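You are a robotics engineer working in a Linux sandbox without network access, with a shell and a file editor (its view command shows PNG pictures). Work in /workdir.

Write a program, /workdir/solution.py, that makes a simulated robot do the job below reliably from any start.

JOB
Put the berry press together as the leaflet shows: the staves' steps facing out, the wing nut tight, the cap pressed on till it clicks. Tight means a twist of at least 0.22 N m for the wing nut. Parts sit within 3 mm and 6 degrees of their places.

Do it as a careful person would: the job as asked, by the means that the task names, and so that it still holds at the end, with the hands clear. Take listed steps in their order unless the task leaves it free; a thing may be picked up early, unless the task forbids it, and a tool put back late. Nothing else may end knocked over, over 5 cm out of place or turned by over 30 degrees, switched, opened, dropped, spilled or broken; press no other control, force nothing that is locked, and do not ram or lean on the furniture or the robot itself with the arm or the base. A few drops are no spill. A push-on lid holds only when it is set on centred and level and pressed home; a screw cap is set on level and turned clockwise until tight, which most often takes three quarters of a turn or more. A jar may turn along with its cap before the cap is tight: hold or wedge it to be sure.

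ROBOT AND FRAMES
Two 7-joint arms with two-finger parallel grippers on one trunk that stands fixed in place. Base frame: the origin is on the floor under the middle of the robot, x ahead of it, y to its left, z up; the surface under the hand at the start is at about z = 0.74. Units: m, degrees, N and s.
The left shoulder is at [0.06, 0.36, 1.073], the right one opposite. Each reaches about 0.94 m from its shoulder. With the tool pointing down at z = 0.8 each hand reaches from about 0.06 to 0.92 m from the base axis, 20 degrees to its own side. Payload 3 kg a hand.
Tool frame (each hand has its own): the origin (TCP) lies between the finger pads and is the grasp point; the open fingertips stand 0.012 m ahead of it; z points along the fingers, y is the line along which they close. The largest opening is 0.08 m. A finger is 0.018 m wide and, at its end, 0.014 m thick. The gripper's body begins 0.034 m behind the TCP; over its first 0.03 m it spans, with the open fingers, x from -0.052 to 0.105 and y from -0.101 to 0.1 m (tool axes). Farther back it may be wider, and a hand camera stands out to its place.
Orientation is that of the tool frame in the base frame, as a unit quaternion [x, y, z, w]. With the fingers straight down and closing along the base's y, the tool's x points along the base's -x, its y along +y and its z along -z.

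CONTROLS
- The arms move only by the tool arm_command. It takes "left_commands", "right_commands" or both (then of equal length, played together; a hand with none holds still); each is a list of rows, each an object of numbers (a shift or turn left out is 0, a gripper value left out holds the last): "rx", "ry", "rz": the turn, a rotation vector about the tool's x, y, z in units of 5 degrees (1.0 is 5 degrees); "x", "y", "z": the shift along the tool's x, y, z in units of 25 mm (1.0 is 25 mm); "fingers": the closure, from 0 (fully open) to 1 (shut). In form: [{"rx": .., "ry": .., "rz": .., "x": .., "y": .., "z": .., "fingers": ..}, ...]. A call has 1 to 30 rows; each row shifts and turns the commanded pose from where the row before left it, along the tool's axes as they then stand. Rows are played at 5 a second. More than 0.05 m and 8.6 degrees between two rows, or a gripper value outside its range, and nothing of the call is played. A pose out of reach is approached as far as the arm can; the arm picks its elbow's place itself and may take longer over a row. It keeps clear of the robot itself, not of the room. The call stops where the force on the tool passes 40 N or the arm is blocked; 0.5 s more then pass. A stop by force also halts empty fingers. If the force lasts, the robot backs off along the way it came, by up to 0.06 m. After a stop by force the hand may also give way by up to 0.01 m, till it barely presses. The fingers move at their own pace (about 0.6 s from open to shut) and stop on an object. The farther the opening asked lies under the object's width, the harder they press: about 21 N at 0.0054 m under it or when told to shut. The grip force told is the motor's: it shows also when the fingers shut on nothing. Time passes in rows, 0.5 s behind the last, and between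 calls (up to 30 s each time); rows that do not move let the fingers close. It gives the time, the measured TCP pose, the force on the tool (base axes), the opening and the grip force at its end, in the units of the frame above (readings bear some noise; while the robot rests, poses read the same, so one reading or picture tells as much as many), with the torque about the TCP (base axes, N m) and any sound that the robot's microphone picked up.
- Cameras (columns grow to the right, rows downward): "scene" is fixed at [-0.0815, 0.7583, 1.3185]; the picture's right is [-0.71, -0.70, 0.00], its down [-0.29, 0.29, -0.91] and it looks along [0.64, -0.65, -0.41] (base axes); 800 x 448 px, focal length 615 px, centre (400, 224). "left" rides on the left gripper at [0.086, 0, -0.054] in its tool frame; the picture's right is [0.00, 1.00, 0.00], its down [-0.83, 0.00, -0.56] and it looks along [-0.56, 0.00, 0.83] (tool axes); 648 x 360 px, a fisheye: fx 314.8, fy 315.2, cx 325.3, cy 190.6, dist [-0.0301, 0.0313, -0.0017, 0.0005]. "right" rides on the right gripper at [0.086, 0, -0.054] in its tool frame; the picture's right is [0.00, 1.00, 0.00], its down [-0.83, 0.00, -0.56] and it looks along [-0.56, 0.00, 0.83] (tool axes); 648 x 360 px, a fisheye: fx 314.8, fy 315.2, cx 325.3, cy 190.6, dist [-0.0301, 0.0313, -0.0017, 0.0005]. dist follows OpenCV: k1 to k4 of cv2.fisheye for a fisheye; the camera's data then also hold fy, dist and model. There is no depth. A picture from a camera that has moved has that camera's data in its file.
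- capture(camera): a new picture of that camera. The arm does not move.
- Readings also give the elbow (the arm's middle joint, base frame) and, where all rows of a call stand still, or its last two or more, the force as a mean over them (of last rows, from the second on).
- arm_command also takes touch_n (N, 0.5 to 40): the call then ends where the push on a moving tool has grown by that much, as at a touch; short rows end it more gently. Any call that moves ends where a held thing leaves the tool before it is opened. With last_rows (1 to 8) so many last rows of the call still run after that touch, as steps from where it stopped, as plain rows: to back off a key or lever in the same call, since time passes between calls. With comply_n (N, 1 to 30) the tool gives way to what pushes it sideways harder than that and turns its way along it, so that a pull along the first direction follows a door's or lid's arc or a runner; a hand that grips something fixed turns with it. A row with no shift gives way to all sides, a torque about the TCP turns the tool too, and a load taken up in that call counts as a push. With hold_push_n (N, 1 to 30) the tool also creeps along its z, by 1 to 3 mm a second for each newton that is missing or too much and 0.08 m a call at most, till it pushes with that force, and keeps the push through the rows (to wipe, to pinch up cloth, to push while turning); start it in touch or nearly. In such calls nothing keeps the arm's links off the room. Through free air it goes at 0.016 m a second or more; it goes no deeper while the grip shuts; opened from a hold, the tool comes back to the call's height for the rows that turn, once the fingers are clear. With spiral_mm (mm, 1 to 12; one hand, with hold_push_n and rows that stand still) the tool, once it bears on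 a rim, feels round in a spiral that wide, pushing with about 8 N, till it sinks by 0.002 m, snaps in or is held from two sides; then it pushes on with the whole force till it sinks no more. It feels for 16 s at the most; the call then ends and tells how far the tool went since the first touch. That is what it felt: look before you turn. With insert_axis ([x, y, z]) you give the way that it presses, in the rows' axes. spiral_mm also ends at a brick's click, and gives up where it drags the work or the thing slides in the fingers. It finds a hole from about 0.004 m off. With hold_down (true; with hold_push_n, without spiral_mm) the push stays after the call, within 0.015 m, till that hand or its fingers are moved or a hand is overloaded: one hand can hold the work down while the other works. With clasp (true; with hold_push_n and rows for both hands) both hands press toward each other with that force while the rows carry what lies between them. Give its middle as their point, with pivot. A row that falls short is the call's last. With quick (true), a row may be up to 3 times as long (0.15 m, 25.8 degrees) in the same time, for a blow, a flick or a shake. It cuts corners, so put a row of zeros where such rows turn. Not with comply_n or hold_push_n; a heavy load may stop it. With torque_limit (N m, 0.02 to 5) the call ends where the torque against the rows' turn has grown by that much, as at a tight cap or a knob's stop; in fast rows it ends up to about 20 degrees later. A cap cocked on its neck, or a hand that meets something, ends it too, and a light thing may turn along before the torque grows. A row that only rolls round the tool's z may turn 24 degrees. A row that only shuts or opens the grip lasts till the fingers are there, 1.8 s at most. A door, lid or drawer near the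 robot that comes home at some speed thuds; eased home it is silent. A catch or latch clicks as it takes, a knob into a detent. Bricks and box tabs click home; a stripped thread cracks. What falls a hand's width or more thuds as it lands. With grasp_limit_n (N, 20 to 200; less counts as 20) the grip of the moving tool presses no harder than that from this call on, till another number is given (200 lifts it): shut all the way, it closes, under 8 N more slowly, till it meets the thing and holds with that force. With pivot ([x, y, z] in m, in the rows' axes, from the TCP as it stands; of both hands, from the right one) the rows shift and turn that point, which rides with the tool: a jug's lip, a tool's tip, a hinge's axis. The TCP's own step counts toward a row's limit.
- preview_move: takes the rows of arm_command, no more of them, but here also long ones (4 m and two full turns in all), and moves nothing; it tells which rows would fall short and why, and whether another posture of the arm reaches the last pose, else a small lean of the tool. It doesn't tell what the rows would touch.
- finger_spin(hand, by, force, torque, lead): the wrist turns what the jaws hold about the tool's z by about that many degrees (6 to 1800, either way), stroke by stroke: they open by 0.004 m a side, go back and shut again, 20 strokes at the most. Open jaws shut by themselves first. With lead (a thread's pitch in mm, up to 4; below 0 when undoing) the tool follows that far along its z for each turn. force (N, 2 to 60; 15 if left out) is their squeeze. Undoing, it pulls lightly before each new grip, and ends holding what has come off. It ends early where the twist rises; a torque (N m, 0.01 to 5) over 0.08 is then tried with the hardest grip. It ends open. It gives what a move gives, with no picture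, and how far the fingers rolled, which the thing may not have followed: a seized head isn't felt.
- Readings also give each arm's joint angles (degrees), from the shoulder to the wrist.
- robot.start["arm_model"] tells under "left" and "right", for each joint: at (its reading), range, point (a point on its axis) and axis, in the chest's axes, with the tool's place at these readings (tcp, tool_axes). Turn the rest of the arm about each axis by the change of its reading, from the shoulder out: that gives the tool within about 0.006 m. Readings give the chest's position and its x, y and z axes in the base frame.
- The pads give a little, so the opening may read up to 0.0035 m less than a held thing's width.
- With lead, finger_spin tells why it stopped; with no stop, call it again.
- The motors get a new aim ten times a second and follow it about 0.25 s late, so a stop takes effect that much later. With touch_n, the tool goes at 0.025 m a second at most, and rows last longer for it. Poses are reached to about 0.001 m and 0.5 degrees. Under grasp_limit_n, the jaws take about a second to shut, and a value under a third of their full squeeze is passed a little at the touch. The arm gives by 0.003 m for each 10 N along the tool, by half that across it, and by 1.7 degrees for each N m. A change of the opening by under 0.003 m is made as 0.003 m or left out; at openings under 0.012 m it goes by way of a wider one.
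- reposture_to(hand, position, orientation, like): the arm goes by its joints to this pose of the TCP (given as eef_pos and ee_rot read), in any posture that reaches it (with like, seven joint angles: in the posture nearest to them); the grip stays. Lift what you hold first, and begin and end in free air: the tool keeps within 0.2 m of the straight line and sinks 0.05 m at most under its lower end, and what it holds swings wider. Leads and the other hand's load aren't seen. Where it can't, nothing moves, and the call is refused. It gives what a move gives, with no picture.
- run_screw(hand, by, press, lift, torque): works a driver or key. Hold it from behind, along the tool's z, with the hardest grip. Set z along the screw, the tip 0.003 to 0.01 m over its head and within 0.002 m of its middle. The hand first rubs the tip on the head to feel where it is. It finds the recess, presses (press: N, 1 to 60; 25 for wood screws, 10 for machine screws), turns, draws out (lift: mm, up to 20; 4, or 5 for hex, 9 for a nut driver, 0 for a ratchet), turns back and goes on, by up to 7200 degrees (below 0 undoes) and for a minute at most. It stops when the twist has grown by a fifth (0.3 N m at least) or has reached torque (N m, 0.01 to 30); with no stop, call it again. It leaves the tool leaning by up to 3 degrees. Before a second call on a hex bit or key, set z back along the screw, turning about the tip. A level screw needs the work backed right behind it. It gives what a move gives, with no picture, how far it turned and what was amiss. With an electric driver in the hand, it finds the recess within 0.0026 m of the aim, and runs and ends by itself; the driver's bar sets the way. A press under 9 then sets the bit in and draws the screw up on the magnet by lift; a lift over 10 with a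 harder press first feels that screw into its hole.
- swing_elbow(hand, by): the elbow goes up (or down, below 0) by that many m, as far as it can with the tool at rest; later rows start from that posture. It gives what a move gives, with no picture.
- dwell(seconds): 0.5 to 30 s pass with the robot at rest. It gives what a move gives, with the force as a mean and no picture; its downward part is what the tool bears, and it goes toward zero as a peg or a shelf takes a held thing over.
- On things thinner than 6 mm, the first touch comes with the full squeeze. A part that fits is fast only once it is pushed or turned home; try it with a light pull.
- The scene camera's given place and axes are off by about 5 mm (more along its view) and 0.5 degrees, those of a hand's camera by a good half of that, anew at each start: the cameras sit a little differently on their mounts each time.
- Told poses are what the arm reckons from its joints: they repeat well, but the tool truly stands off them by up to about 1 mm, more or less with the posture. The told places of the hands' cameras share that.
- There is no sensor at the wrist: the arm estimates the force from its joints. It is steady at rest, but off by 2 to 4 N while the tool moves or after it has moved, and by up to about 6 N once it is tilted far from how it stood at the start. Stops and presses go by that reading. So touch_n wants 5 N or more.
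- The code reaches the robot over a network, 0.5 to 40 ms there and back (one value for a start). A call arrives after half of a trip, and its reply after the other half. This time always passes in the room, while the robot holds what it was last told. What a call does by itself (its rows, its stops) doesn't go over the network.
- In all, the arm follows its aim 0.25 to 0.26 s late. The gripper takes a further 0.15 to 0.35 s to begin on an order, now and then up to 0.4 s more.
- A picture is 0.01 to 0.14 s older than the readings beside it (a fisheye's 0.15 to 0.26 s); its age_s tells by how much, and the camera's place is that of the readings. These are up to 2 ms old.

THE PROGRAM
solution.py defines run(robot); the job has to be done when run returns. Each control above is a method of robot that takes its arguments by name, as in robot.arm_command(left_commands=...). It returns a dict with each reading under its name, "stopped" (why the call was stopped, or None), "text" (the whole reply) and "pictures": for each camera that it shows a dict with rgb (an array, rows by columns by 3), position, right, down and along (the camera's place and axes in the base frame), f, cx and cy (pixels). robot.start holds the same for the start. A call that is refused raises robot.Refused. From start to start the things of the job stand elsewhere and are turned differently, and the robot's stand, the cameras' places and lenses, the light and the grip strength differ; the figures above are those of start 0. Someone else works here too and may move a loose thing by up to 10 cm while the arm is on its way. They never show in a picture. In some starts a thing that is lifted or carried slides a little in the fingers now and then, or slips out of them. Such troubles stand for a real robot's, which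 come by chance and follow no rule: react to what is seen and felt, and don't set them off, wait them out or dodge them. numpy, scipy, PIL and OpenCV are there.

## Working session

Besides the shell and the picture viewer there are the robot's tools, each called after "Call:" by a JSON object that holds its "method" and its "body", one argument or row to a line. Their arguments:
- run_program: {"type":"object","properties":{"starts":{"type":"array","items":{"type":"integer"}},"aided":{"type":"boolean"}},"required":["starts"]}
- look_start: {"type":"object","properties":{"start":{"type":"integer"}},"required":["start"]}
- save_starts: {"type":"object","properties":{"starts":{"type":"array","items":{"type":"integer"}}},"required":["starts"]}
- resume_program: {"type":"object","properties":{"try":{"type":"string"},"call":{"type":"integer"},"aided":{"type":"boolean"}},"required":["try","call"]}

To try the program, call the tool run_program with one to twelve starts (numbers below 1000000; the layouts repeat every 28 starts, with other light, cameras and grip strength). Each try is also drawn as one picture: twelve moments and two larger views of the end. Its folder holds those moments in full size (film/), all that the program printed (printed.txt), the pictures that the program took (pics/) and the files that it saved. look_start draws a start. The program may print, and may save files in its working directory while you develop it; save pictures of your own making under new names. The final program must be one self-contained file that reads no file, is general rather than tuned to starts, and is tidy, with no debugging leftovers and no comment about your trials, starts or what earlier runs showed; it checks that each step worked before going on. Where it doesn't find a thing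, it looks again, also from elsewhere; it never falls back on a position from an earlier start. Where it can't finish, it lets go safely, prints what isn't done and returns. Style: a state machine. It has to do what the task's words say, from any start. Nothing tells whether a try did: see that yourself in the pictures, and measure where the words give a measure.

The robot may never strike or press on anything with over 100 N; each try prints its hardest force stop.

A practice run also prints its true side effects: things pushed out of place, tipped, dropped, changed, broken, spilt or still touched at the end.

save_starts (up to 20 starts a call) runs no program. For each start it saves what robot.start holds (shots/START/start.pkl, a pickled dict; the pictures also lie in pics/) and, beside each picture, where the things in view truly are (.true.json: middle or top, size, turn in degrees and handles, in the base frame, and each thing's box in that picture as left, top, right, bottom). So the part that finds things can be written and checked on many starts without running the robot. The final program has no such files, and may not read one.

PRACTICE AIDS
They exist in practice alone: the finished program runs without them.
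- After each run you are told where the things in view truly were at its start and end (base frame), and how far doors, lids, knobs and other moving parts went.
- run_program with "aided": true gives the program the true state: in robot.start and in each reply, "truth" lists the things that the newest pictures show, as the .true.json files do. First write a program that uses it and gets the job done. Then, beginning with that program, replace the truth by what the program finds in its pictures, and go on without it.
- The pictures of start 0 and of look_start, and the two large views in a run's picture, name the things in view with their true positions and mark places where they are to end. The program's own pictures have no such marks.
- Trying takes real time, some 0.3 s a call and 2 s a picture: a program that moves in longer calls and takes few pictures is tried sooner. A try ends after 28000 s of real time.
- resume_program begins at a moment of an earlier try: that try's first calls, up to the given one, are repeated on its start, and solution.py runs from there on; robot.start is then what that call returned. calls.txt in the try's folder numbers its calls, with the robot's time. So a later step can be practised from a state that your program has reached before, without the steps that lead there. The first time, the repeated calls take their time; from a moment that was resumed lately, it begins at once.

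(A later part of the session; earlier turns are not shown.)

```bash
cd /workdir; ls; wc -l src/*; cat src/a_head.py src/b_shape.py src/c_chain.py
```

```text
__pycache__
cal30.pkl
camlib.py
col.pkl
col1.py
dev.py
ex.py
ex2.py
g1.py
g2.py
geo.py
m1.py
m2.py
m3.py
m4.py
m5.pkl
m5b.pkl
m5c.pkl
mont.py
nut_exp.py
o1.txt
o2.txt
pics
runs
shots
solution.py
src
start0
t1.py
t2.py
t3.py
t4.py
t5.py
t6.py
t7.py
t8.py
t9.py
tl.py
v1.py
v2.py
world30.pkl
world32.pkl
world34.pkl
world36.pkl
world38.pkl
world40.pkl
world42.pkl
world44.pkl
world49.pkl
world50.pkl
world52.pkl
world55.pkl
   86 src/a_head.py
   98 src/b_shape.py
  104 src/c_chain.py
   94 src/d_kinds.py
  247 src/e_view.py
  153 src/f_find.py
   95 src/g_room.py
  166 src/h_plan.py
 1043 total
"""Puts the berry press together as its leaflet shows.

The hand cameras are calibrated on the press's base, and every part is found by fitting its shape to the pictures.
A state machine takes the parts in the leaflet's order: find, pick, carry, fit, check.
"""
import itertools
import re

import cv2
import numpy as np
from scipy import ndimage
from scipy.spatial import cKDTree
from scipy.spatial.transform import Rotation

MM = 0.001
TABLE_Z = 0.74
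UP = np.array([0.0, 0.0, 1.0])


# ---------------------------------------------------------------- poses (4 x 4 matrices)

def turn(axis, degrees):
    return Rotation.from_euler(axis, degrees, degrees=True).as_matrix()


def pose(position=(0, 0, 0), axes=None):
    matrix = np.eye(4)
    matrix[:3, 3] = position
    if axes is not None:
        matrix[:3, :3] = axes
    return matrix


def flat_pose(x, y, z, yaw=0.0):
    return pose((x, y, z), turn("z", yaw))


def twist(six):
    """The pose for a shift (m) and a rotation vector (rad)."""
    return pose(six[:3], Rotation.from_rotvec(six[3:]).as_matrix())


def inverse(matrix):
    axes = matrix[:3, :3].T
    return pose(-axes @ matrix[:3, 3], axes)


def apply(matrix, points):
    return np.asarray(points, float) @ matrix[:3, :3].T + matrix[:3, 3]


def shifted(matrix, shift):
    return pose(matrix[:3, 3] + shift, matrix[:3, :3])


def raised(matrix, rise):
    return shifted(matrix, rise * UP)


def heading(degrees):
    return turn("z", degrees)[:, 0]


def yaw_of(matrix):
    return float(np.degrees(np.arctan2(matrix[1, 0], matrix[0, 0])))


def tilt_of(matrix):
    return float(np.degrees(np.arccos(np.clip(matrix[2, 2], -1, 1))))


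def angle_between(a, b):
    return float(np.degrees(np.arccos(np.clip((np.trace(a[:3, :3].T @ b[:3, :3]) - 1) / 2, -1, 1))))


def wrap(degrees, period=360.0):
    return (degrees + period / 2) % period - period / 2


def norm(vectors):
    return np.linalg.norm(vectors, axis=-1)


def unit(vectors):
    return vectors / (norm(vectors)[..., None] + 1e-12)


# ---------------------------------------------------------------- shapes (built in mm, kept in m)

def lathe(profile, sides=24):
    """The faces of a solid of revolution. The profile (apothem, z) runs counter-clockwise; a flat side faces +x."""
    angles = (np.arange(sides) + 0.5) * 2 * np.pi / sides
    stretch = 1 / np.cos(np.pi / sides) if sides <= 8 else 2 / (1 + np.cos(np.pi / sides))
    rim = np.stack([np.cos(angles), np.sin(angles), 0 * angles], 1) * stretch
    rings = [rim * r + UP * z for r, z in profile]
    faces = []
    for (r0, _), (r1, _), low, high in zip(profile, profile[1:] + profile[:1], rings, rings[1:] + rings[:1]):
        if r0 and r1:
            faces += [np.array([low[k - 1], low[k], high[k], high[k - 1]]) for k in range(sides)]
        elif r0 or r1:
            faces.append(low if r0 else high[::-1])
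    return faces


def prism(outline, y0, y1):
    """The faces of an outline (x, z; counter-clockwise, star-shaped from its first corner) drawn out along y."""
    front, back = (np.array([(x, y, z) for x, z in outline], float) for y in (y0, y1))
    sides = [np.array([front[k], front[k - 1], back[k - 1], back[k]]) for k in range(len(outline))]
    return sides + [front, back[::-1]]


def box(x0, x1, y0, y1, z0, z1):
    return prism([(x0, z0), (x1, z0), (x1, z1), (x0, z1)], y0, y1)


def turned(faces, *yaws):
    return [face @ turn("z", yaw).T for yaw in yaws for face in faces]


class Shape:
    """A solid as flat faces, with its edges and the two face normals at each."""

    def __init__(self, faces):
        faces = [face * MM for face in faces]
        self.triangles = np.array([(f[0], f[k], f[k + 1]) for f in faces for k in range(1, len(f) - 1)])
        self.corners = np.unique(np.round(np.concatenate(faces), 6), axis=0)
        open_edges, ends, normals = {}, [], []
        for face in faces:
            normal = np.cross(face, np.roll(face, -1, 0)).sum(0)
            normal = normal / norm(normal)
            keys = [tuple(np.round(corner, 7)) for corner in face]
            for k in range(len(face)):
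                other = open_edges.pop((keys[k], keys[k - 1]), None)
                if other is None:
                    open_edges[keys[k - 1], keys[k]] = normal
                elif normal @ other < 0.9999:
                    ends.append((face[k - 1], face[k]))
                    normals.append((normal, other))
        self.ends, self.normals = np.array(ends), np.array(normals)
        self.sharp = (self.normals[:, 0] * self.normals[:, 1]).sum(1) < 0.85
        self.middle = (self.corners.min(0) + self.corners.max(0)) / 2
        self.radius = norm(self.corners - self.middle).max()
        a, b, c = self.triangles.transpose(1, 0, 2)
        self.area = norm(np.cross(b - a, c - a)).sum() / 2

    def skin(self, count):
        """Points spread evenly over the surface, and the normal at each."""
        a, b, c = self.triangles.transpose(1, 0, 2)
        normals = np.cross(b - a, c - a)
        areas = np.cumsum(norm(normals))
        k = np.searchsorted(areas, (np.arange(count) + 0.5) / count * areas[-1])
        shares = np.random.default_rng(0).dirichlet((1, 1, 1), count)
        return (shares[:, :, None] * self.triangles[k]).sum(1), normals[k] / norm(normals[k])[:, None]

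    def cloud(self, spacing):
        """Points that cover the surface and, more densely, the sharp edges."""
        points = self.skin(int(6 * self.area / spacing ** 2))[0]
        points = points[np.unique(np.round(points / spacing), axis=0, return_index=True)[1]]
        edges = [np.linspace(a, b, int(2 * norm(b - a) / spacing) + 2) for a, b in self.ends[self.sharp]]
        return np.unique(np.round(np.concatenate([points, *edges]), 5), axis=0)

    def hit(self, origin, rays):
        """How far along each ray (in its own lengths) this solid is met; inf where it isn't."""
        reach = np.full(len(rays), np.inf)
        to_middle = self.middle - origin
        near = np.flatnonzero(norm(np.cross(unit(rays), to_middle)) < self.radius)
        if len(near):
            a, b, c = (self.triangles - origin).transpose(1, 0, 2)
            volume = (a * np.cross(b, c)).sum(1)
            a, b, c, volume = (v[volume < 0] for v in (a, b, c, volume))
            u, v, w = (rays[near] @ np.cross(p, q).T for p, q in ((a, b), (b, c), (c, a)))
            inside = (u <= 0) & (v <= 0) & (w <= 0)
            reach[near] = np.where(inside, volume / np.minimum(u + v + w, -1e-30), np.inf).min(1, initial=np.inf)
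        return reach


def first_hit(things, origin, rays):
    """How far along each ray the nearest of the things is met."""
    reach = np.full(len(rays), np.inf)
    for thing in things:
        local = inverse(thing.where)
        reach = np.minimum(reach, thing.kind.shape.hit(apply(local, origin), rays @ local[:3, :3].T))
    return reach



# ---------------------------------------------------------------- arm kinematics

DOWN = np.diag([-1.0, 1.0, -1.0])
HOME_JOINTS = np.array([0.0, 10.0, 0.0, 105.0, 0.0, 65.0, 0.0])


def tool_axes(yaw, lean=0.0):
    """Fingers down, the camera on the side away from the yaw's direction. A lean above 0 raises the camera."""
    return turn("z", yaw) @ turn("y", lean) @ DOWN


def spin_between(start, ends):
    """The turn about the vertical (degrees) in the way from one pose to others."""
    change = ends[..., :3, :3] @ start[:3, :3].T
    return np.degrees(np.arctan2(change[..., 1, 0] - change[..., 0, 1], change[..., 0, 0] + change[..., 1, 1]))


def path_between(start, end, winding=0, count=None, step=0.045, degrees=8.0):
    """Poses on the straight way to the end; winding adds whole turns about the vertical."""
    spin = spin_between(start, end) + 360 * winding
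    rest = Rotation.from_matrix(turn("z", -spin) @ end[:3, :3] @ start[:3, :3].T).as_rotvec()
    if count is None:
        angle = np.hypot(spin, np.degrees(norm(rest)))
        count = int(np.ceil(max(1, norm(end[:3, 3] - start[:3, 3]) / step, angle / degrees)))
    share = np.arange(1, count + 1)[:, None] / count
    poses = np.tile(np.eye(4), (count, 1, 1))
    poses[:, :3, 3] = start[:3, 3] + share * (end[:3, 3] - start[:3, 3])
    poses[:, :3, :3] = turn("z", share * spin) @ Rotation.from_rotvec(share * rest).as_matrix() @ start[:3, :3]
    return poses


class Chain:
    """One arm's joints. All methods take whole batches of postures (degrees)."""

    def __init__(self, model, chest):
        self.at, self.limits = np.array(model["at"]), np.array(model["range"])
        self.points = apply(chest, model["point"])
        self.axes = unit(np.array(model["axis"])) @ chest[:3, :3].T
        self.tool = chest @ pose(model["tcp"], Rotation.from_matrix(np.transpose(model["tool_axes"])).as_matrix())
        self.skews = np.cross(np.eye(3), self.axes[:, None])
        self.shoulder = self.points[0]

    def forward(self, joints):
        """The tool's poses, and each joint's point and axis."""
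        angles = np.radians(joints - self.at)[:, :, None, None]
        turns = np.eye(3) + np.sin(angles) * self.skews + (1 - np.cos(angles)) * (self.skews @ self.skews)
        carried = np.tile(np.eye(4), (len(joints), 1, 1))
        points, axes = np.empty((2, len(joints), 7, 3))
        for k in range(7):
            rotation = carried[:, :3, :3]
            points[:, k], axes[:, k] = rotation @ self.points[k] + carried[:, :3, 3], rotation @ self.axes[k]
            carried[:, :3, :3] = rotation @ turns[:, k]
            carried[:, :3, 3] = points[:, k] - carried[:, :3, :3] @ self.points[k]
        return carried @ self.tool, points, axes

    def step(self, joints, targets, pull=None):
        """The least change of the joints toward the targets, which is how the arm itself follows its aim."""
        tools, points, axes = self.forward(joints)
        jacobian = np.concatenate([np.cross(axes, tools[:, None, :3, 3] - points), 0.3 * axes], 2)
        turning = Rotation.from_matrix(targets[:, :3, :3] @ tools[:, :3, :3].transpose(0, 2, 1)).as_rotvec()
        error = np.concatenate([targets[:, :3, 3] - tools[:, :3, 3], 0.3 * turning], 1)
        solver = jacobian @ np.linalg.inv(jacobian.transpose(0, 2, 1) @ jacobian + 1e-5 * np.eye(6))
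        change = np.degrees((solver @ error[:, :, None])[:, :, 0])
        if pull is not None:
            change += pull - (solver @ jacobian.transpose(0, 2, 1) @ pull[:, :, None])[:, :, 0]
        change *= np.minimum(1, 20 / (abs(change).max(1, keepdims=True) + 1e-9))
        return joints + change, norm(error)

    def follow(self, joints, paths):
        """The postures along each path, and by how much each misses its pose."""
        postures, misses = [], []
        for targets in paths.transpose(1, 0, 2, 3):
            for _ in range(3):
                joints, miss = self.step(joints, targets)
            postures.append(joints)
            misses.append(miss)
        return np.stack(postures, 1), np.stack(misses, 1)

    def reach(self, targets):
        """For each target, the posture with the elbow up, and by how much it misses."""
        tools, _, axes = self.forward(HOME_JOINTS[None])
        joints = np.tile(HOME_JOINTS, (len(targets), 1))
        joints[:, 6] += np.sign(axes[0, 6, 2]) * spin_between(tools[0], targets)
        for _ in range(14):
            joints, miss = self.step(joints, targets, -0.4 * joints * (np.arange(7) == 2))
        middle = self.limits[6].mean()
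        joints[:, 6] = middle + wrap(joints[:, 6] - middle)
        return joints, miss

    def slack(self, joints):
        """How many degrees each posture keeps from the joints' limits and from a stretched elbow."""
        low, high = self.limits[:, 0] + (5, 5, 5, 28, 5, 10, 18), self.limits[:, 1] - (5, 5, 5, 3, 5, 10, 18)
        return np.minimum(joints - low, high - joints).min(-1)

    def strain(self, targets):
        """How awkward each pose is to reach; inf where it can't be."""
        joints, miss = self.reach(targets)
        slack, tilt = self.slack(joints), np.degrees(np.arccos(np.clip(-targets[:, 2, 2], -1, 1)))
        cost = (np.maximum(0, 22 - slack) / 12) ** 2 + (tilt / 30) ** 2 + (joints[:, 2] / 40) ** 2
        cost += ((joints[:, 6] - self.limits[6].mean()) / 200) ** 2 + 0.5 * (abs(joints[:, 5]) < 15)
        return np.where((miss < MM) & (slack > 2), cost, np.inf)
```

```bash
cd /workdir; cat src/d_kinds.py src/e_view.py
```

```text
# ---------------------------------------------------------------- what there is

GREY, BLACK, RED, WOOD, WALNUT, BRASS, GREEN = range(7)

# Each colour is a line from lit to shaded, and a width, in (log R/G, log G/B, log G) against the bench's colour.
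PALETTE = np.array([
    [(0.00, 0.00, 0.60), (0.01, 0.01, -0.45), (0.040, 0.035, 0.15)],
    [(-0.06, -0.11, -0.55), (-0.02, -0.07, -1.90), (0.035, 0.035, 0.15)],
    [(0.45, 0.00, -0.50), (1.20, 0.10, -2.20), (0.110, 0.055, 0.40)],
    [(0.11, 0.18, 0.35), (0.27, 0.35, -0.70), (0.035, 0.050, 0.30)],
    [(0.17, 0.01, -0.40), (0.31, 0.21, -1.20), (0.040, 0.045, 0.30)],
    [(0.06, 0.45, 0.40), (0.20, 0.65, -0.40), (0.060, 0.075, 0.40)],
    [(-0.24, 0.08, 0.00), (-0.60, 0.35, -1.30), (0.080, 0.060, 0.40)]], np.float32)


class Kind:
    """A sort of thing. It looks the same fold times round its z, and also upside down if it is reversible.

    Each of its rests is a way to lie on the bench: a turn about its z, then a tilt about y.
    """

    def __init__(self, name, colour, faces, fold=1, reversible=False, rests=((0, 0),)):
        self.name, self.colour, self.fold, self.reversible = name, colour, fold, reversible
        self.shape = Shape(faces)
        self.rests = [turn("y", tilt) @ turn("z", spin) for spin, tilt in rests]
        self.skin, self.skin_normals = self.shape.skin(160)
        spacing = max(6 * MM, self.shape.radius / 35)
        self.cloud, self.berth = self.shape.cloud(spacing), spacing - 6 * MM

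    def resting(self, axes, x=0.0, y=0.0):
        """The pose on the bench with these axes and the middle over (x, y)."""
        middle = axes @ self.shape.middle
        return pose((x - middle[0], y - middle[1], TABLE_Z - (self.shape.corners @ axes[2]).min()), axes)

    def half_turn(self, axis):
        return pose(self.shape.middle, turn(axis, 180)) @ pose(-self.shape.middle)


class Thing:
    def __init__(self, kind, where):
        self.kind, self.where = kind, where
        self.shown = self.agreement = self.evidence = 0.0

    @property
    def middle(self):
        return apply(self.where, self.kind.shape.middle)

    @property
    def upright(self):
        return tilt_of(self.where) < 15 or (self.kind.reversible and tilt_of(self.where) > 165)

    @property
    def corners(self):
        return apply(self.where, self.kind.shape.corners)


def tube(inner, outer, height, sides=32):
    return lathe([(inner, 0), (outer, 0), (outer, height), (inner, height)], sides)


BASE = Kind("base", GREEN,
            lathe([(0, 31), (89.5, 31), (96.3, 49.3), (92, 49.3), (88.4, 35), (0, 35)], 48)
            + lathe([(0, 35.1), (46, 35.1), (46, 39.6), (43, 43), (0, 43)], 8)
            + lathe([(0, 43.1), (6.8, 43.1), (6.8, 178), (4.6, 182.4), (0, 182.4)], 16)
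            + turned(prism([(-14, 32), (14, 32), (14, 35), (-14, 35)], 93, 123) + box(11.5, 14, 95, 123, 35.1, 46)
                     + box(-14, -11.5, 95, 123, 35.1, 46), 90)
            + turned(box(70, 110, -11.5, 11.5, 0, 6), 0, 120, 240))
RACK = Kind("rack", WOOD, box(-47.5, 47.5, -105, 105, 0, 24), fold=2)
LEAFLET = Kind("leaflet", GREY, prism([(0, 4.7), (2, 1), (230, 1), (230, 260), (149, 266.4)], -210, 210))
WALLS = Kind("walls", RED, box(392, 500, -730, 730, 0, 260) + box(-500, 500, 728, 830, 0, 260)
             + box(-500, 500, -830, -725, 0, 800))
PAD = Kind("finger pad", BLACK, box(-9.1, 9.1, 0, 9.2, -6.6, 8.1))
FINGER = Kind("finger", GREY, box(-11, 11, -2.5, 16, -9, 10) + box(-12, 12, 5, 30, -36, -6))

RING = Kind("socket ring", RED,
            lathe([(46.5, 0), (64.5, 0), (64.5, 24), (62.6, 24), (61.5, 4), (49.5, 4), (48.6, 24), (46.5, 24)], 8),
            fold=8, rests=((0, 0), (0, 180), (0, 90)))
STAVE = Kind("stave", WOOD,
             prism([(-5.5, 0), (5.5, 0), (5.5, 74), (2, 74), (2, 90), (-0.5, 95), (-5.5, 95)], -17, 17),
             rests=((0, 0), (0, 90), (180, 90), (90, 90), (270, 90)))
HOOP = Kind("top hoop", RED, tube(59.4, 62.5, 18, 8) + turned(box(62.6, 88.5, -6.75, 6.75, 0.7, 17.3), 0, 180),
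            fold=2, reversible=True)
PLATE = Kind("pressing plate", WOOD, lathe([(7.6, 0), (45, 0), (45, 12), (16, 12), (16, 52), (7.6, 52)], 32),
             fold=24, rests=((0, 0), (0, 144), (0, 180)))
SPACER = Kind("spacer", WALNUT, tube(7.5, 24, 24), fold=24, reversible=True, rests=((0, 0), (0, 90)))
WASHER = Kind("washer", BRASS, tube(8.5, 19, 8), fold=24, reversible=True)
NUT = Kind("wing nut", GREEN, tube(7.4, 15.8, 20) + turned(box(14, 34, -4, 4, 7, 19), 0, 180),
           fold=2, rests=((0, 0), (0, 180), (90, 90)))
CAP = Kind("cap", BLACK, lathe([(0, 0), (11, 0), (11, 14), (7, 18), (0, 18)]),
           fold=24, rests=((0, 0), (0, 180), (0, 90)))

LEAFLET_ORDER = [RING] + [STAVE] * 8 + [HOOP, PLATE, SPACER, SPACER, WASHER, NUT, CAP]


# ---------------------------------------------------------------- pictures

def each_finger(kind, tool, opening):
    return [Thing(kind, tool @ flat_pose(0, 0, 0, yaw) @ pose((0, opening / 2, 0))) for yaw in (0, 180)]


def sample(image, pixels):
    pixels = pixels.astype(np.float32).reshape(len(pixels), -1, 2)
    return cv2.remap(image, pixels[..., 0], pixels[..., 1], cv2.INTER_LINEAR, borderMode=cv2.BORDER_REPLICATE)


class Camera:
    """What is learnt about a hand's camera: how it truly sits on its mount, and how it sees the bench's colour."""

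    def __init__(self):
        self.mount = np.eye(4)
        self.bench = None


class View:
    """One picture of a hand's fisheye camera."""

    COARSE = 4

    def __init__(self, picture, camera, tool, opening):
        axes = np.array([picture["right"], picture["down"], picture["along"]]).T
        self.told = pose(picture["position"], Rotation.from_matrix(axes).as_matrix())
        self.focal, self.centre = np.array([picture["f"], picture["fy"]]), np.array([picture["cx"], picture["cy"]])
        self.lens = [*picture["dist"][::-1], 1.0]
        self.camera, self.tool, self.opening = camera, tool, opening
        self.fingers = each_finger(FINGER, tool, opening)
        rgb = np.asarray(picture["rgb"], np.float32)
        self.size = np.array(rgb.shape[1::-1])
        logs = np.log(cv2.GaussianBlur(rgb, (0, 0), 0.8) + 10)
        tones = np.stack([logs[..., 0] - logs[..., 1], logs[..., 1] - logs[..., 2], logs[..., 1]], -1)
        bench = self.bench_tone(tones)
        self.image = cv2.GaussianBlur(rgb, (0, 0), 0.5) * float(140 / np.exp(bench[2]))
        self.colours = self.classify(tones - bench, rgb[..., 0] > 248)

    @property
    def where(self):
        return self.told @ self.camera.mount

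    def project(self, points, where=None):
        local = apply(inverse(self.where if where is None else where), points)
        aside = np.hypot(local[..., 0], local[..., 1]) + 1e-12
        angle = np.minimum(np.arctan2(aside, local[..., 2]), 1.5)
        return local[..., :2] * (angle * np.polyval(self.lens, angle ** 2) / aside)[..., None] * self.focal + self.centre

    def coarse_rays(self):
        """The ray through the middle of each block of pixels."""
        grid = np.meshgrid(*(np.arange(self.COARSE // 2, n, self.COARSE) for n in self.size))
        flat = (np.stack(grid, -1).reshape(-1, 2) - self.centre) / self.focal
        angle = bent = norm(flat)
        for _ in range(5):
            angle = bent / np.polyval(self.lens, angle ** 2)
        return np.column_stack([unit(flat) * np.sin(angle)[:, None], np.cos(angle)]) @ self.where[:3, :3].T

    def inside(self, pixels, margin=5):
        in_frame = ((pixels > margin) & (pixels < self.size - margin - 1)).all(-1)
        return in_frame & (norm((pixels - self.centre) / self.focal) < 1.05)

    def bench_tone(self, tones):
        """The bench's colour in this picture; the camera's first picture tells what to look for."""
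        half, rays = self.COARSE // 2, self.coarse_rays()
        tones = tones[half::self.COARSE, half::self.COARSE].reshape(-1, 3)[rays[:, 2] < -0.7]
        if self.camera.bench is None:
            self.camera.bench = np.median(tones, 0)
        alike = (abs(tones - self.camera.bench) < (0.07, 0.07, 0.8)).all(1)
        return np.median(tones[alike], 0) if alike.sum() > 200 else self.camera.bench

    @staticmethod
    def classify(tones, glare):
        """For each colour of the palette, how likely each pixel has it (0 to 255)."""
        likely = []
        for lit, shaded, width in PALETTE:
            offset, line = (tones - lit) / width, (shaded - lit) / width
            offset -= np.clip(offset @ line / (line @ line), 0, 1)[..., None] * line
            likely.append((1 + np.einsum("ijk,ijk->ij", offset, offset) / 4) ** -4)
        likely[WOOD][glare] += 0.1
        return (255 * np.array(likely) / sum(likely)).astype(np.uint8)

    def sees(self, points, things):
        """Which points lie in the picture with none of the things before them."""
        seen = self.inside(self.project(points))
        eye = self.where[:3, 3]
        rays = points[seen] - eye
        seen[seen] = first_hit(things, eye, rays) > 1 - 0.7 * MM / norm(rays)
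        return seen


# ---------------------------------------------------------------- fitting shapes to pictures

class Outline:
    """Points on the edges of a thing that a view should show, and where the picture has an edge near each."""

    def __init__(self, view, thing, others):
        shape, self.view, self.colour = thing.kind.shape, view, thing.kind.colour
        eye = apply(inverse(thing.where), view.where[:3, 3])
        facing = ((eye - shape.ends[:, :1]) * shape.normals).sum(2) > 0
        contour = facing[:, 0] != facing[:, 1]
        edges = np.flatnonzero(contour | (facing.all(1) & shape.sharp))
        ends = view.project(apply(thing.where, shape.ends[edges]))
        length = np.cumsum(np.r_[0, np.minimum(norm(ends[:, 1] - ends[:, 0]), 600)])
        self.spacing = np.clip(length[-1] / 200, 2.5, 10)
        marks = np.interp(np.arange(self.spacing / 2, length[-1], self.spacing), length, np.arange(len(length)))
        edges, share = edges[marks.astype(int)], marks[:, None] % 1
        points = shape.ends[edges, 0] * (1 - share) + shape.ends[edges, 1] * share
        seen = view.sees(apply(thing.where, points), [thing, *others])
        edges, self.points = edges[seen], points[seen]
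        self.contour = contour[edges]
        self.along = unit(shape.ends[edges, 1] - shape.ends[edges, 0])
        self.outward = unit(shape.normals[edges].sum(1))

    def measure(self, where, reach):
        """Finds the best edge within reach (pixels) across each point."""
        pixels, ahead, outside = (self.view.project(apply(where, self.points + 0.2 * MM * d))
                                  for d in (0, self.along, self.outward))
        along = unit(ahead - pixels)
        across = along[:, ::-1] * (1, -1)
        across *= np.where(((outside - pixels) * across).sum(1) < 0, -1, 1)[:, None]
        steps = np.arange(-reach - 1, reach + 1.1, 0.5)
        line = pixels[:, None] + steps[:, None] * across[:, None]
        profile = sum(sample(self.view.image, line + k * along[:, None]) for k in (-1, 0, 1)) / 3
        slope = norm(profile[:, 2:] - profile[:, :-2])
        peak = (slope[:, 1:-1] >= slope[:, :-2]) & (slope[:, 1:-1] > slope[:, 2:])
        inner, outer = (sample(self.view.colours[self.colour], line[:, 2:-2] + k * across[:, None]) / 255
                        for k in (-2, 2))
        fitting = (0.15 + inner) * np.where(self.contour[:, None], 1.3 - outer, 0.3 + outer)
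        merit = peak * np.minimum(slope[:, 1:-1], 12 + 0.2 * slope[:, 1:-1]) * fitting
        best = (merit * np.exp(-(steps[2:-2] / reach) ** 2)).argmax(1)
        rows = np.arange(len(best))
        before, top, after = (slope[rows, best + k] for k in range(3))
        self.offsets = steps[best + 2] + np.clip(0.25 * (before - after) / np.minimum(before - 2 * top + after, -1e-6), -1, 1)
        self.found, self.across = pixels + self.offsets[:, None] * across, across
        self.weights = np.clip((top - 2.5) / 7, 0, 1) * peak[rows, best]

    def errors(self, where, camera=None):
        pixels = self.view.project(apply(where, self.points), camera)
        return ((pixels - self.found) * self.across).sum(1) * self.weights


def outlines(thing, views, others):
    found = [Outline(view, thing, [*others, *view.fingers]) for view in views]
    return [outline for outline in found if len(outline.points) > 3]


def improve(errors, guess, scale):
    """Robust Gauss-Newton steps on parameters given in units of their expected spread."""
    now = errors(guess)
    slopes = np.column_stack([(errors(guess + 0.01 * k) - now) / 0.01 for k in np.eye(len(guess))])
    change = np.zeros(len(guess))
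    for _ in range(4):
        weighted = slopes.T / (1 + ((now + slopes @ change) / scale) ** 2) / (2 * scale) ** 2
        change = -np.linalg.solve(weighted @ slopes + np.eye(len(guess)), weighted @ now + guess)
    return guess + change


def spread(shift, degrees):
    return np.r_[np.array(shift) * MM, np.radians(degrees)]


ON_BENCH = spread((8, 8, 0), (0, 0, 20))
ANYHOW = spread((6, 6, 6), (12, 12, 12))


def fit(thing, views, others, freedom, frame=None, reaches=(6, 4, 2.5, 1.5)):
    """The thing, moved till its edges match the views. Freedom is the likely error in the frame (else about its middle)."""
    frame = pose(thing.middle) if frame is None else frame
    free, local = np.flatnonzero(freedom), inverse(frame) @ thing.where

    def moved(values):
        six = np.zeros(6)
        six[free] = values * freedom[free]
        return frame @ twist(six) @ local

    def errors(values):
        where = moved(values)
        return np.concatenate([outline.errors(where) for outline in lines])

    values = np.zeros(len(free))
    for count, reach in enumerate(reaches):
        if count % 2 == 0:
            lines = outlines(Thing(thing.kind, moved(values)), views, others)
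        if not lines:
            break
        for outline in lines:
            outline.measure(moved(values), reach)
        values = improve(errors, values, reach / 4)
    return Thing(thing.kind, moved(values))


def rate(thing, views, others):
    """Notes on the thing how much of it shows, what share of that the views bear out, and the weight of that evidence."""
    points, normals = apply(thing.where, thing.kind.skin), thing.kind.skin_normals @ thing.where[:3, :3].T
    tints, matches = [], []
    thing.shown = thing.agreement = thing.evidence = 0.0
    for outline in outlines(thing, views, others):
        view = outline.view
        front = points[(unit(view.where[:3, 3] - points) * normals).sum(1) > 0.3]
        seen = front[view.sees(front, [thing, *others, *view.fingers])]
        if len(seen):
            outline.measure(thing.where, 2.5)
            matches.append(outline.weights * np.exp(-(outline.offsets / 1.2) ** 2))
            tints.append(sample(view.colours[thing.kind.colour], view.project(seen)).ravel() / 255)
            thing.shown = max(thing.shown, len(seen) / len(front))
            thing.evidence += outline.spacing * (matches[-1] - 0.3).sum()
    if matches:
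        tint = min(1.0, np.concatenate(tints).mean() / 0.7)
        thing.agreement, thing.evidence = np.concatenate(matches).mean() * tint, thing.evidence * tint
    return thing


def best_fit(guesses, views, others, freedom, frame=None):
    """The fit, among those from these guesses, with the most evidence; in doubt, the upright one."""
    fits = [rate(fit(guess, views, others, freedom, frame), views, others) for guess in guesses]
    return max(fits, key=lambda thing: thing.evidence * (1.15 if thing.upright else 1))


def calibrate(camera, base, views):
    """Sets the camera's mount from its views of the base and of its own finger pads; returns the base as it sees it."""
    freedom = np.r_[spread((3, 3, 3), (0.4, 0.4, 0.4)), spread((5, 5, 1), (0, 0, 3))]
    first_mount, pads = camera.mount, each_finger(PAD, views[0].tool, views[0].opening)

    def poses(values):
        return first_mount @ twist((values * freedom)[:6]), base.where @ twist((values * freedom)[6:])

    def errors(values):
        mount, where = poses(values)
        return np.concatenate([line.errors(where, line.view.told @ mount) for line in lines]
                              + [line.errors(pad.where, line.view.told @ mount) for line, pad in zip(pad_lines, pads)])

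    values = np.zeros(12)
    for reach in (10, 7, 5, 3, 2, 2, 1.5):
        camera.mount, where = poses(values)
        lines = outlines(Thing(BASE, where), views, [])
        pad_lines = [Outline(views[0], pad, []) for pad in pads]
        for line in lines:
            line.measure(where, reach)
        for line, pad in zip(pad_lines, pads):
            line.measure(pad.where, 2.5 * reach)
            line.weights *= line.points[:, 1] > 3 * MM  # the gripping face is grooved
        values = improve(errors, values, reach / 4)
    camera.mount, where = poses(values)
    return Thing(BASE, where)
```

```bash
cd /workdir; cat src/f_find.py src/g_room.py
```

```text
# ---------------------------------------------------------------- finding things

BELIEVED = 0.42


class Hull:
    """A grid of cells over a region, with how well the views agree that each is filled with each colour."""

    STEP = 4 * MM

    def __init__(self, views, known, low, high):
        xs, ys, zs = (np.arange(a + self.STEP / 2, b, self.STEP) for a, b in zip(low, high))
        self.low = np.array(low) - self.STEP
        self.fill = np.zeros((len(PALETTE), len(xs) + 2, len(ys) + 2, len(zs) + 2), np.uint8)
        sights = []
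        for view in views:
            depth = first_hit([*known, *view.fingers], view.where[:3, 3], view.coarse_rays())
            depth = ndimage.minimum_filter(depth.reshape(view.size[::-1] // view.COARSE), 2)
            sights.append((view, view.colours.argmax(0).astype(np.uint8), depth))
        level = np.stack(np.meshgrid(xs, ys, [0.0], indexing="ij"), -1).reshape(-1, 3)
        for k, z in enumerate(zs, 1):
            votes = np.zeros((len(PALETTE), len(level)), np.float32)
            for view, labels, depth in sights:
                cells = np.flatnonzero(votes[GREY] < 2)
                points = level[cells] + z * UP
                pixels = view.project(points)
                seen = view.inside(pixels, 1)
                column, row = np.round(pixels[seen]).astype(int).T
                clear = norm(points[seen] - view.where[:3, 3]) < depth[row // view.COARSE, column // view.COARSE]
                votes[labels[row, column][clear], cells[seen][clear]] += 1
            total = votes.sum(0)
            fill = (votes - 0.3 * (total - votes) - 1.5 * votes[GREY]) / (total + 0.7) * (votes[GREY] < 2)
            self.fill[:, 1:-1, 1:-1, k] = 255 * np.clip(fill, 0, 1).reshape(-1, len(xs), len(ys))

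    def read(self, colour, points):
        cells = np.floor((points - self.low) / self.STEP).astype(int)
        return self.fill[colour].ravel()[np.ravel_multi_index(np.moveaxis(cells, -1, 0), self.fill.shape[1:], "clip")] / 255

    def cells(self, colour):
        return self.low + (np.argwhere(self.fill[colour] > 60) + 0.5) * self.STEP

    def erase(self, thing):
        """Takes the cells that a thing explains out of the hull."""
        cells, corners = self.cells(thing.kind.colour), thing.kind.shape.corners
        local = apply(inverse(thing.where), cells)
        explained = ((local > corners.min(0) - 5 * MM) & (local < corners.max(0) + 5 * MM)).all(1)
        self.fill[thing.kind.colour][tuple(((cells[explained] - self.low) / self.STEP).astype(int).T)] = 0

    def guesses(self, kind, resting):
        """Poses at which the kind would fill the hull and leave the space round it empty, the best first."""
        order = np.random.default_rng(0).permutation(len(kind.skin))
        core = (kind.skin - 1.5 * MM * kind.skin_normals)[order]
        shell = kind.skin + 8 * MM * kind.skin_normals
        shell = shell[cKDTree(kind.shape.skin(2000)[0]).query(shell)[0] > 6 * MM]
        anchor = core[norm(core - core.mean(0)).argmin()]
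        cells, poses, scores = self.cells(kind.colour), [], []
        if not resting:
            cells = cells[::len(cells) // 600 + 1]
        for axes in kind_axes(kind, resting):
            origins = cells - axes @ anchor
            if resting:
                height = kind.resting(axes)[2, 3]
                origins = origins[abs(origins[:, 2] - height) <= self.STEP]
                origins = np.unique(origins * (1, 1, 0), axis=0) + height * UP
            rough = self.read(kind.colour, origins[:, None] + core[:16] @ axes.T).mean(1)
            origins = origins[np.argsort(-rough)[:150 if resting else 12]]
            inner, outer = (origins[:, None] + points @ axes.T for points in (core, shell))
            score = self.read(kind.colour, inner).mean(1) - 0.7 * self.read(kind.colour, outer).mean(1)
            for k in np.flatnonzero(score > 0.12):
                poses.append(pose(origins[k], axes))
                scores.append(score[k])
        return np.array(poses).reshape(-1, 4, 4)[np.argsort(scores)[::-1]]


def kind_axes(kind, resting):
    """The orientations to try: each way to rest on the bench, or else all."""
    if not resting:
        return Rotation.random(1500, 0).as_matrix()
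    step = min(15.0, np.degrees(5 * MM / kind.shape.radius))
    return [turn("z", yaw) @ rest for rest in kind.rests
            for yaw in np.arange(0, 360 / (kind.fold if abs(rest[2, 2]) > 0.99 else 1), step)]


def look_alikes(thing, resting):
    """The thing, and its half turns that are easily mistaken for it."""
    kind = thing.kind
    axes = {STAVE: "xyz", RING: "x", NUT: "x", CAP: "x"}.get(kind, "")
    twins = [thing.where @ kind.half_turn(axis) for axis in axes]
    if kind is BASE:
        twins = [thing.where @ flat_pose(0, 0, 0, yaw) for yaw in range(15, 360, 15)]
    if resting:
        twins = [where for where in twins if any(norm(where[2, :3] - rest[2]) < 0.01 for rest in kind.rests)]
    return [thing] + [Thing(kind, where) for where in twins]


def distinct(kind, guesses, resting):
    """The first few guesses that differ clearly, and the first for each way to rest."""
    chosen = []
    for where in guesses[:400]:
        corners = apply(where, kind.shape.corners)
        new_rest = resting and all(norm(thing.where[2, :3] - where[2, :3]) > 0.1 for thing in chosen)
        if new_rest or (len(chosen) < (3 if resting else 10)
                        and all(cKDTree(thing.corners).query(corners)[0].max() > 7 * MM for thing in chosen)):
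            chosen.append(Thing(kind, where))
    return chosen


def nearest_views(point, views, count=5):
    showing = [view for view in views if view.inside(view.project(point))]
    return sorted(showing, key=lambda view: norm(view.where[:3, 3] - point))[:count]


def find(kind, count, hull, views, known, resting=True, believed=BELIEVED):
    """Up to count things of a kind, besides the known ones."""
    guesses, found = hull.guesses(kind, resting), []
    freedom = ON_BENCH if resting else ANYHOW
    for _ in range(count + 10):
        if len(found) == count or not len(guesses):
            break
        middles = guesses[:, :3, :3] @ kind.shape.middle + guesses[:, :3, 3]
        close = norm(middles - middles[0]) < max(0.45 * kind.shape.radius, 12 * MM)
        near, others = nearest_views(middles[0], views), [*known, *found]
        thing = best_fit(distinct(kind, guesses[close], resting), near, others, freedom)
        thing = best_fit(look_alikes(thing, resting), near, others, freedom)
        guesses = guesses[~close]
        if thing.agreement > believed and all(norm(other.middle - thing.middle) > 10 * MM for other in found):
            found.append(thing)
            hull.erase(thing)
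            cores = np.einsum("nij,kj->nki", guesses[:, :3, :3], kind.skin[::8]) + guesses[:, None, :3, 3]
            guesses = guesses[hull.read(kind.colour, cores).mean(1) > 0.15]
    return found


def find_leaflet(base, views):
    """The leaflet's board behind the base, found by its bright edge: first its foot, then its sides."""
    def contrast(poses, inner, outer):
        total = 0
        for view in views:
            pixels = [view.project(np.einsum("nij,kj->nki", poses[:, :3, :3], points * MM) + poses[:, None, :3, 3])
                      for points in (inner, outer)]
            step = (sample(view.image, pixels[0]) - sample(view.image, pixels[1])).mean(2)
            total = total + (np.clip(step, -10, 25) * view.inside(pixels[0])).sum(1)
        return poses[np.argmax(total)]

    foot = np.linspace((1, -130, 6.5), (1, 130, 6.5), 30)
    where = contrast(np.array([base.where @ flat_pose(x, 0.03, 0, yaw) for x in np.arange(0.12, 0.3, 0.002)
                               for yaw in np.arange(-12, 12.1, 1)]), foot, foot - (6, 0, 0))
    sides = np.concatenate([np.linspace((5, y, 13.5), (140, y, 250), 20) for y in (-208, 208)])
    where = contrast(np.array([where @ pose((0, y, 0)) for y in np.arange(-0.2, 0.2, 0.002)]),
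                     sides, sides * (1, 1.03, 1))
    return fit(Thing(LEAFLET, where), views, [base], spread((4, 4, 0), (0, 0, 1)), reaches=(4, 3, 2))


# ---------------------------------------------------------------- keeping clear

FULL_OPENING = 80 * MM
TIGHTEST = 2.2 * MM


def hand_boxes(opening):
    """The hand's half at y > 0 as boxes (low corner, high corner) in the tool frame; the fingertip comes first."""
    jaw = opening / 2 / MM
    return np.array([
        [(-9, jaw, -8), (9, jaw + 14, 12)],
        [(-10, jaw + 2, -16), (10, jaw + 21, -8)],
        [(-12, jaw, -35), (12, jaw + 27, -16)],
        [(-16, -1, -40), (16, 101, -34.5)],
        [(-21, -1, -95), (21, 102, -40)],
        [(-52, -1, -80), (-20, 18, -45)],
        [(20, -1, -125), (70, 22, -64)],
        [(70, -1, -100), (96, 30, -48)],
        [(96, -1, -100), (107, 30, -56)],
        [(-52, -1, -240), (52, 52, -95)],
        [(-75, -1, -180), (75, 75, -120)]]) * MM


def box_gaps(points, boxes):
    """The distance from each point to the nearest of the boxes."""
    outside = np.maximum(np.maximum(boxes[:, 0] - points[:, None], points[:, None] - boxes[:, 1]), 0)
    return np.sqrt(np.einsum("ijk,ijk->ij", outside, outside).min(1))


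class Room:
    """The things that the hand, its load and the arm have to keep clear of."""

    AMPLE = 25 * MM

    def __init__(self, things):
        self.points = np.concatenate([apply(thing.where, thing.kind.cloud) for thing in things])
        self.berths = np.concatenate([np.full(len(thing.kind.cloud), thing.kind.berth) for thing in things])
        self.tree = cKDTree(self.points)

    def gap_to(self, where, boxes, near, mirrored=False):
        local = apply(inverse(where), self.points[near])
        if mirrored:
            local[:, 1] = abs(local[:, 1])
        close = box_gaps(local, np.array([[boxes[:, 0].min(0), boxes[:, 1].max(0)]])) < self.AMPLE + self.berths[near]
        return (box_gaps(local[close], boxes) - self.berths[near][close]).min(initial=self.AMPLE)

    def clearance(self, tools, opening, load=None):
        """The room left round the hand at each tool pose. The load is a thing whose pose is given in the tool frame."""
        places, boxes = tools[:, :3, 3], hand_boxes(opening)
        near = np.flatnonzero(box_gaps(self.points, np.array([[places.min(0), places.max(0) + 0.1 * UP]])) < 0.22)
        gaps = np.array([self.gap_to(tool, boxes, near, mirrored=True) for tool in tools])
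        if load is not None:
            corners = load.kind.shape.corners
            bounds = np.array([[corners.min(0), corners.max(0)]])
            gaps = np.minimum(gaps, [self.gap_to(tool @ load.where, bounds, near) for tool in tools])
            gaps = np.minimum(gaps, places[:, 2] + (tools[:, 2, :3] @ load.corners.T).min(1) - TABLE_Z)
        slopes = np.column_stack([tools[:, 2, 0], -abs(tools[:, 2, 1]), tools[:, 2, 2]])[:, None]
        heights = places[:, 2:] + np.minimum(slopes * boxes[:, 0], slopes * boxes[:, 1]).sum(2) - TABLE_Z
        heights[:, 0] = np.where(heights[:, 0] > 0.7 * MM, self.AMPLE, 0)
        return np.minimum(gaps, heights.min(1))

    def clears_arm(self, chain, postures):
        """Whether the elbow, the forearm and the wrist are clear in all the postures."""
        joints = chain.forward(postures)[1]
        links = np.linspace(joints[:, 3], joints[:, 4], 5).reshape(-1, 3)
        return min(self.tree.query(links, distance_upper_bound=0.1)[0].min(), links[:, 2].min() - TABLE_Z) > 0.08


def find_route(chain, joints, start, end, room, opening, load=None):
    """Poses up, across and down to the end, as low as is safe, and the posture there; None if there is no way."""
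    count = max(len(path_between(start, end, winding)) for winding in (-1, 1)) // 2
    trials = np.array([path_between(start, end, winding, count) for winding in (-1, 0, 1)])
    roll = chain.follow(np.tile(joints, (3, 1)), trials)[0][:, -1, 6]
    winding = int(abs(roll - chain.limits[6].mean()).argmin()) - 1
    lowest = max(start[2, 3], end[2, 3])
    for wanted, detour in ((18 * MM, 0), (18 * MM, 0.15), (7 * MM, 0), (7 * MM, 0.15)):
        for height in np.arange(lowest, max(lowest, 1.12) + MM, 0.02):
            ends = [raised(where, height - where[2, 3]) for where in (start, end)]
            across = np.concatenate([ends[:1], path_between(*ends, winding, step=0.045 - 0.1 * detour)])
            if detour and len(across) < 16:
                across = np.concatenate([ends[:1], path_between(*ends, winding, 16)])
            across[:, 0, 3] -= detour * np.sin(np.linspace(0, np.pi, len(across)))
            if room.clearance(across[::3], opening, load).min() < wanted or \
                    room.clearance(across, opening, load).min() < wanted:
                continue
            up, down = path_between(start, ends[0], step=0.03), path_between(ends[1], end, step=0.03)
            poses = np.concatenate([up, across, down])
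            postures, misses = (v[0] for v in chain.follow(joints[None], poses[None]))
            least = min(0, chain.slack(joints) - 1)
            if misses.max() < MM and chain.slack(postures).min() > least and room.clears_arm(chain, postures):
                return poses, postures[-1]
            break
    return None
```

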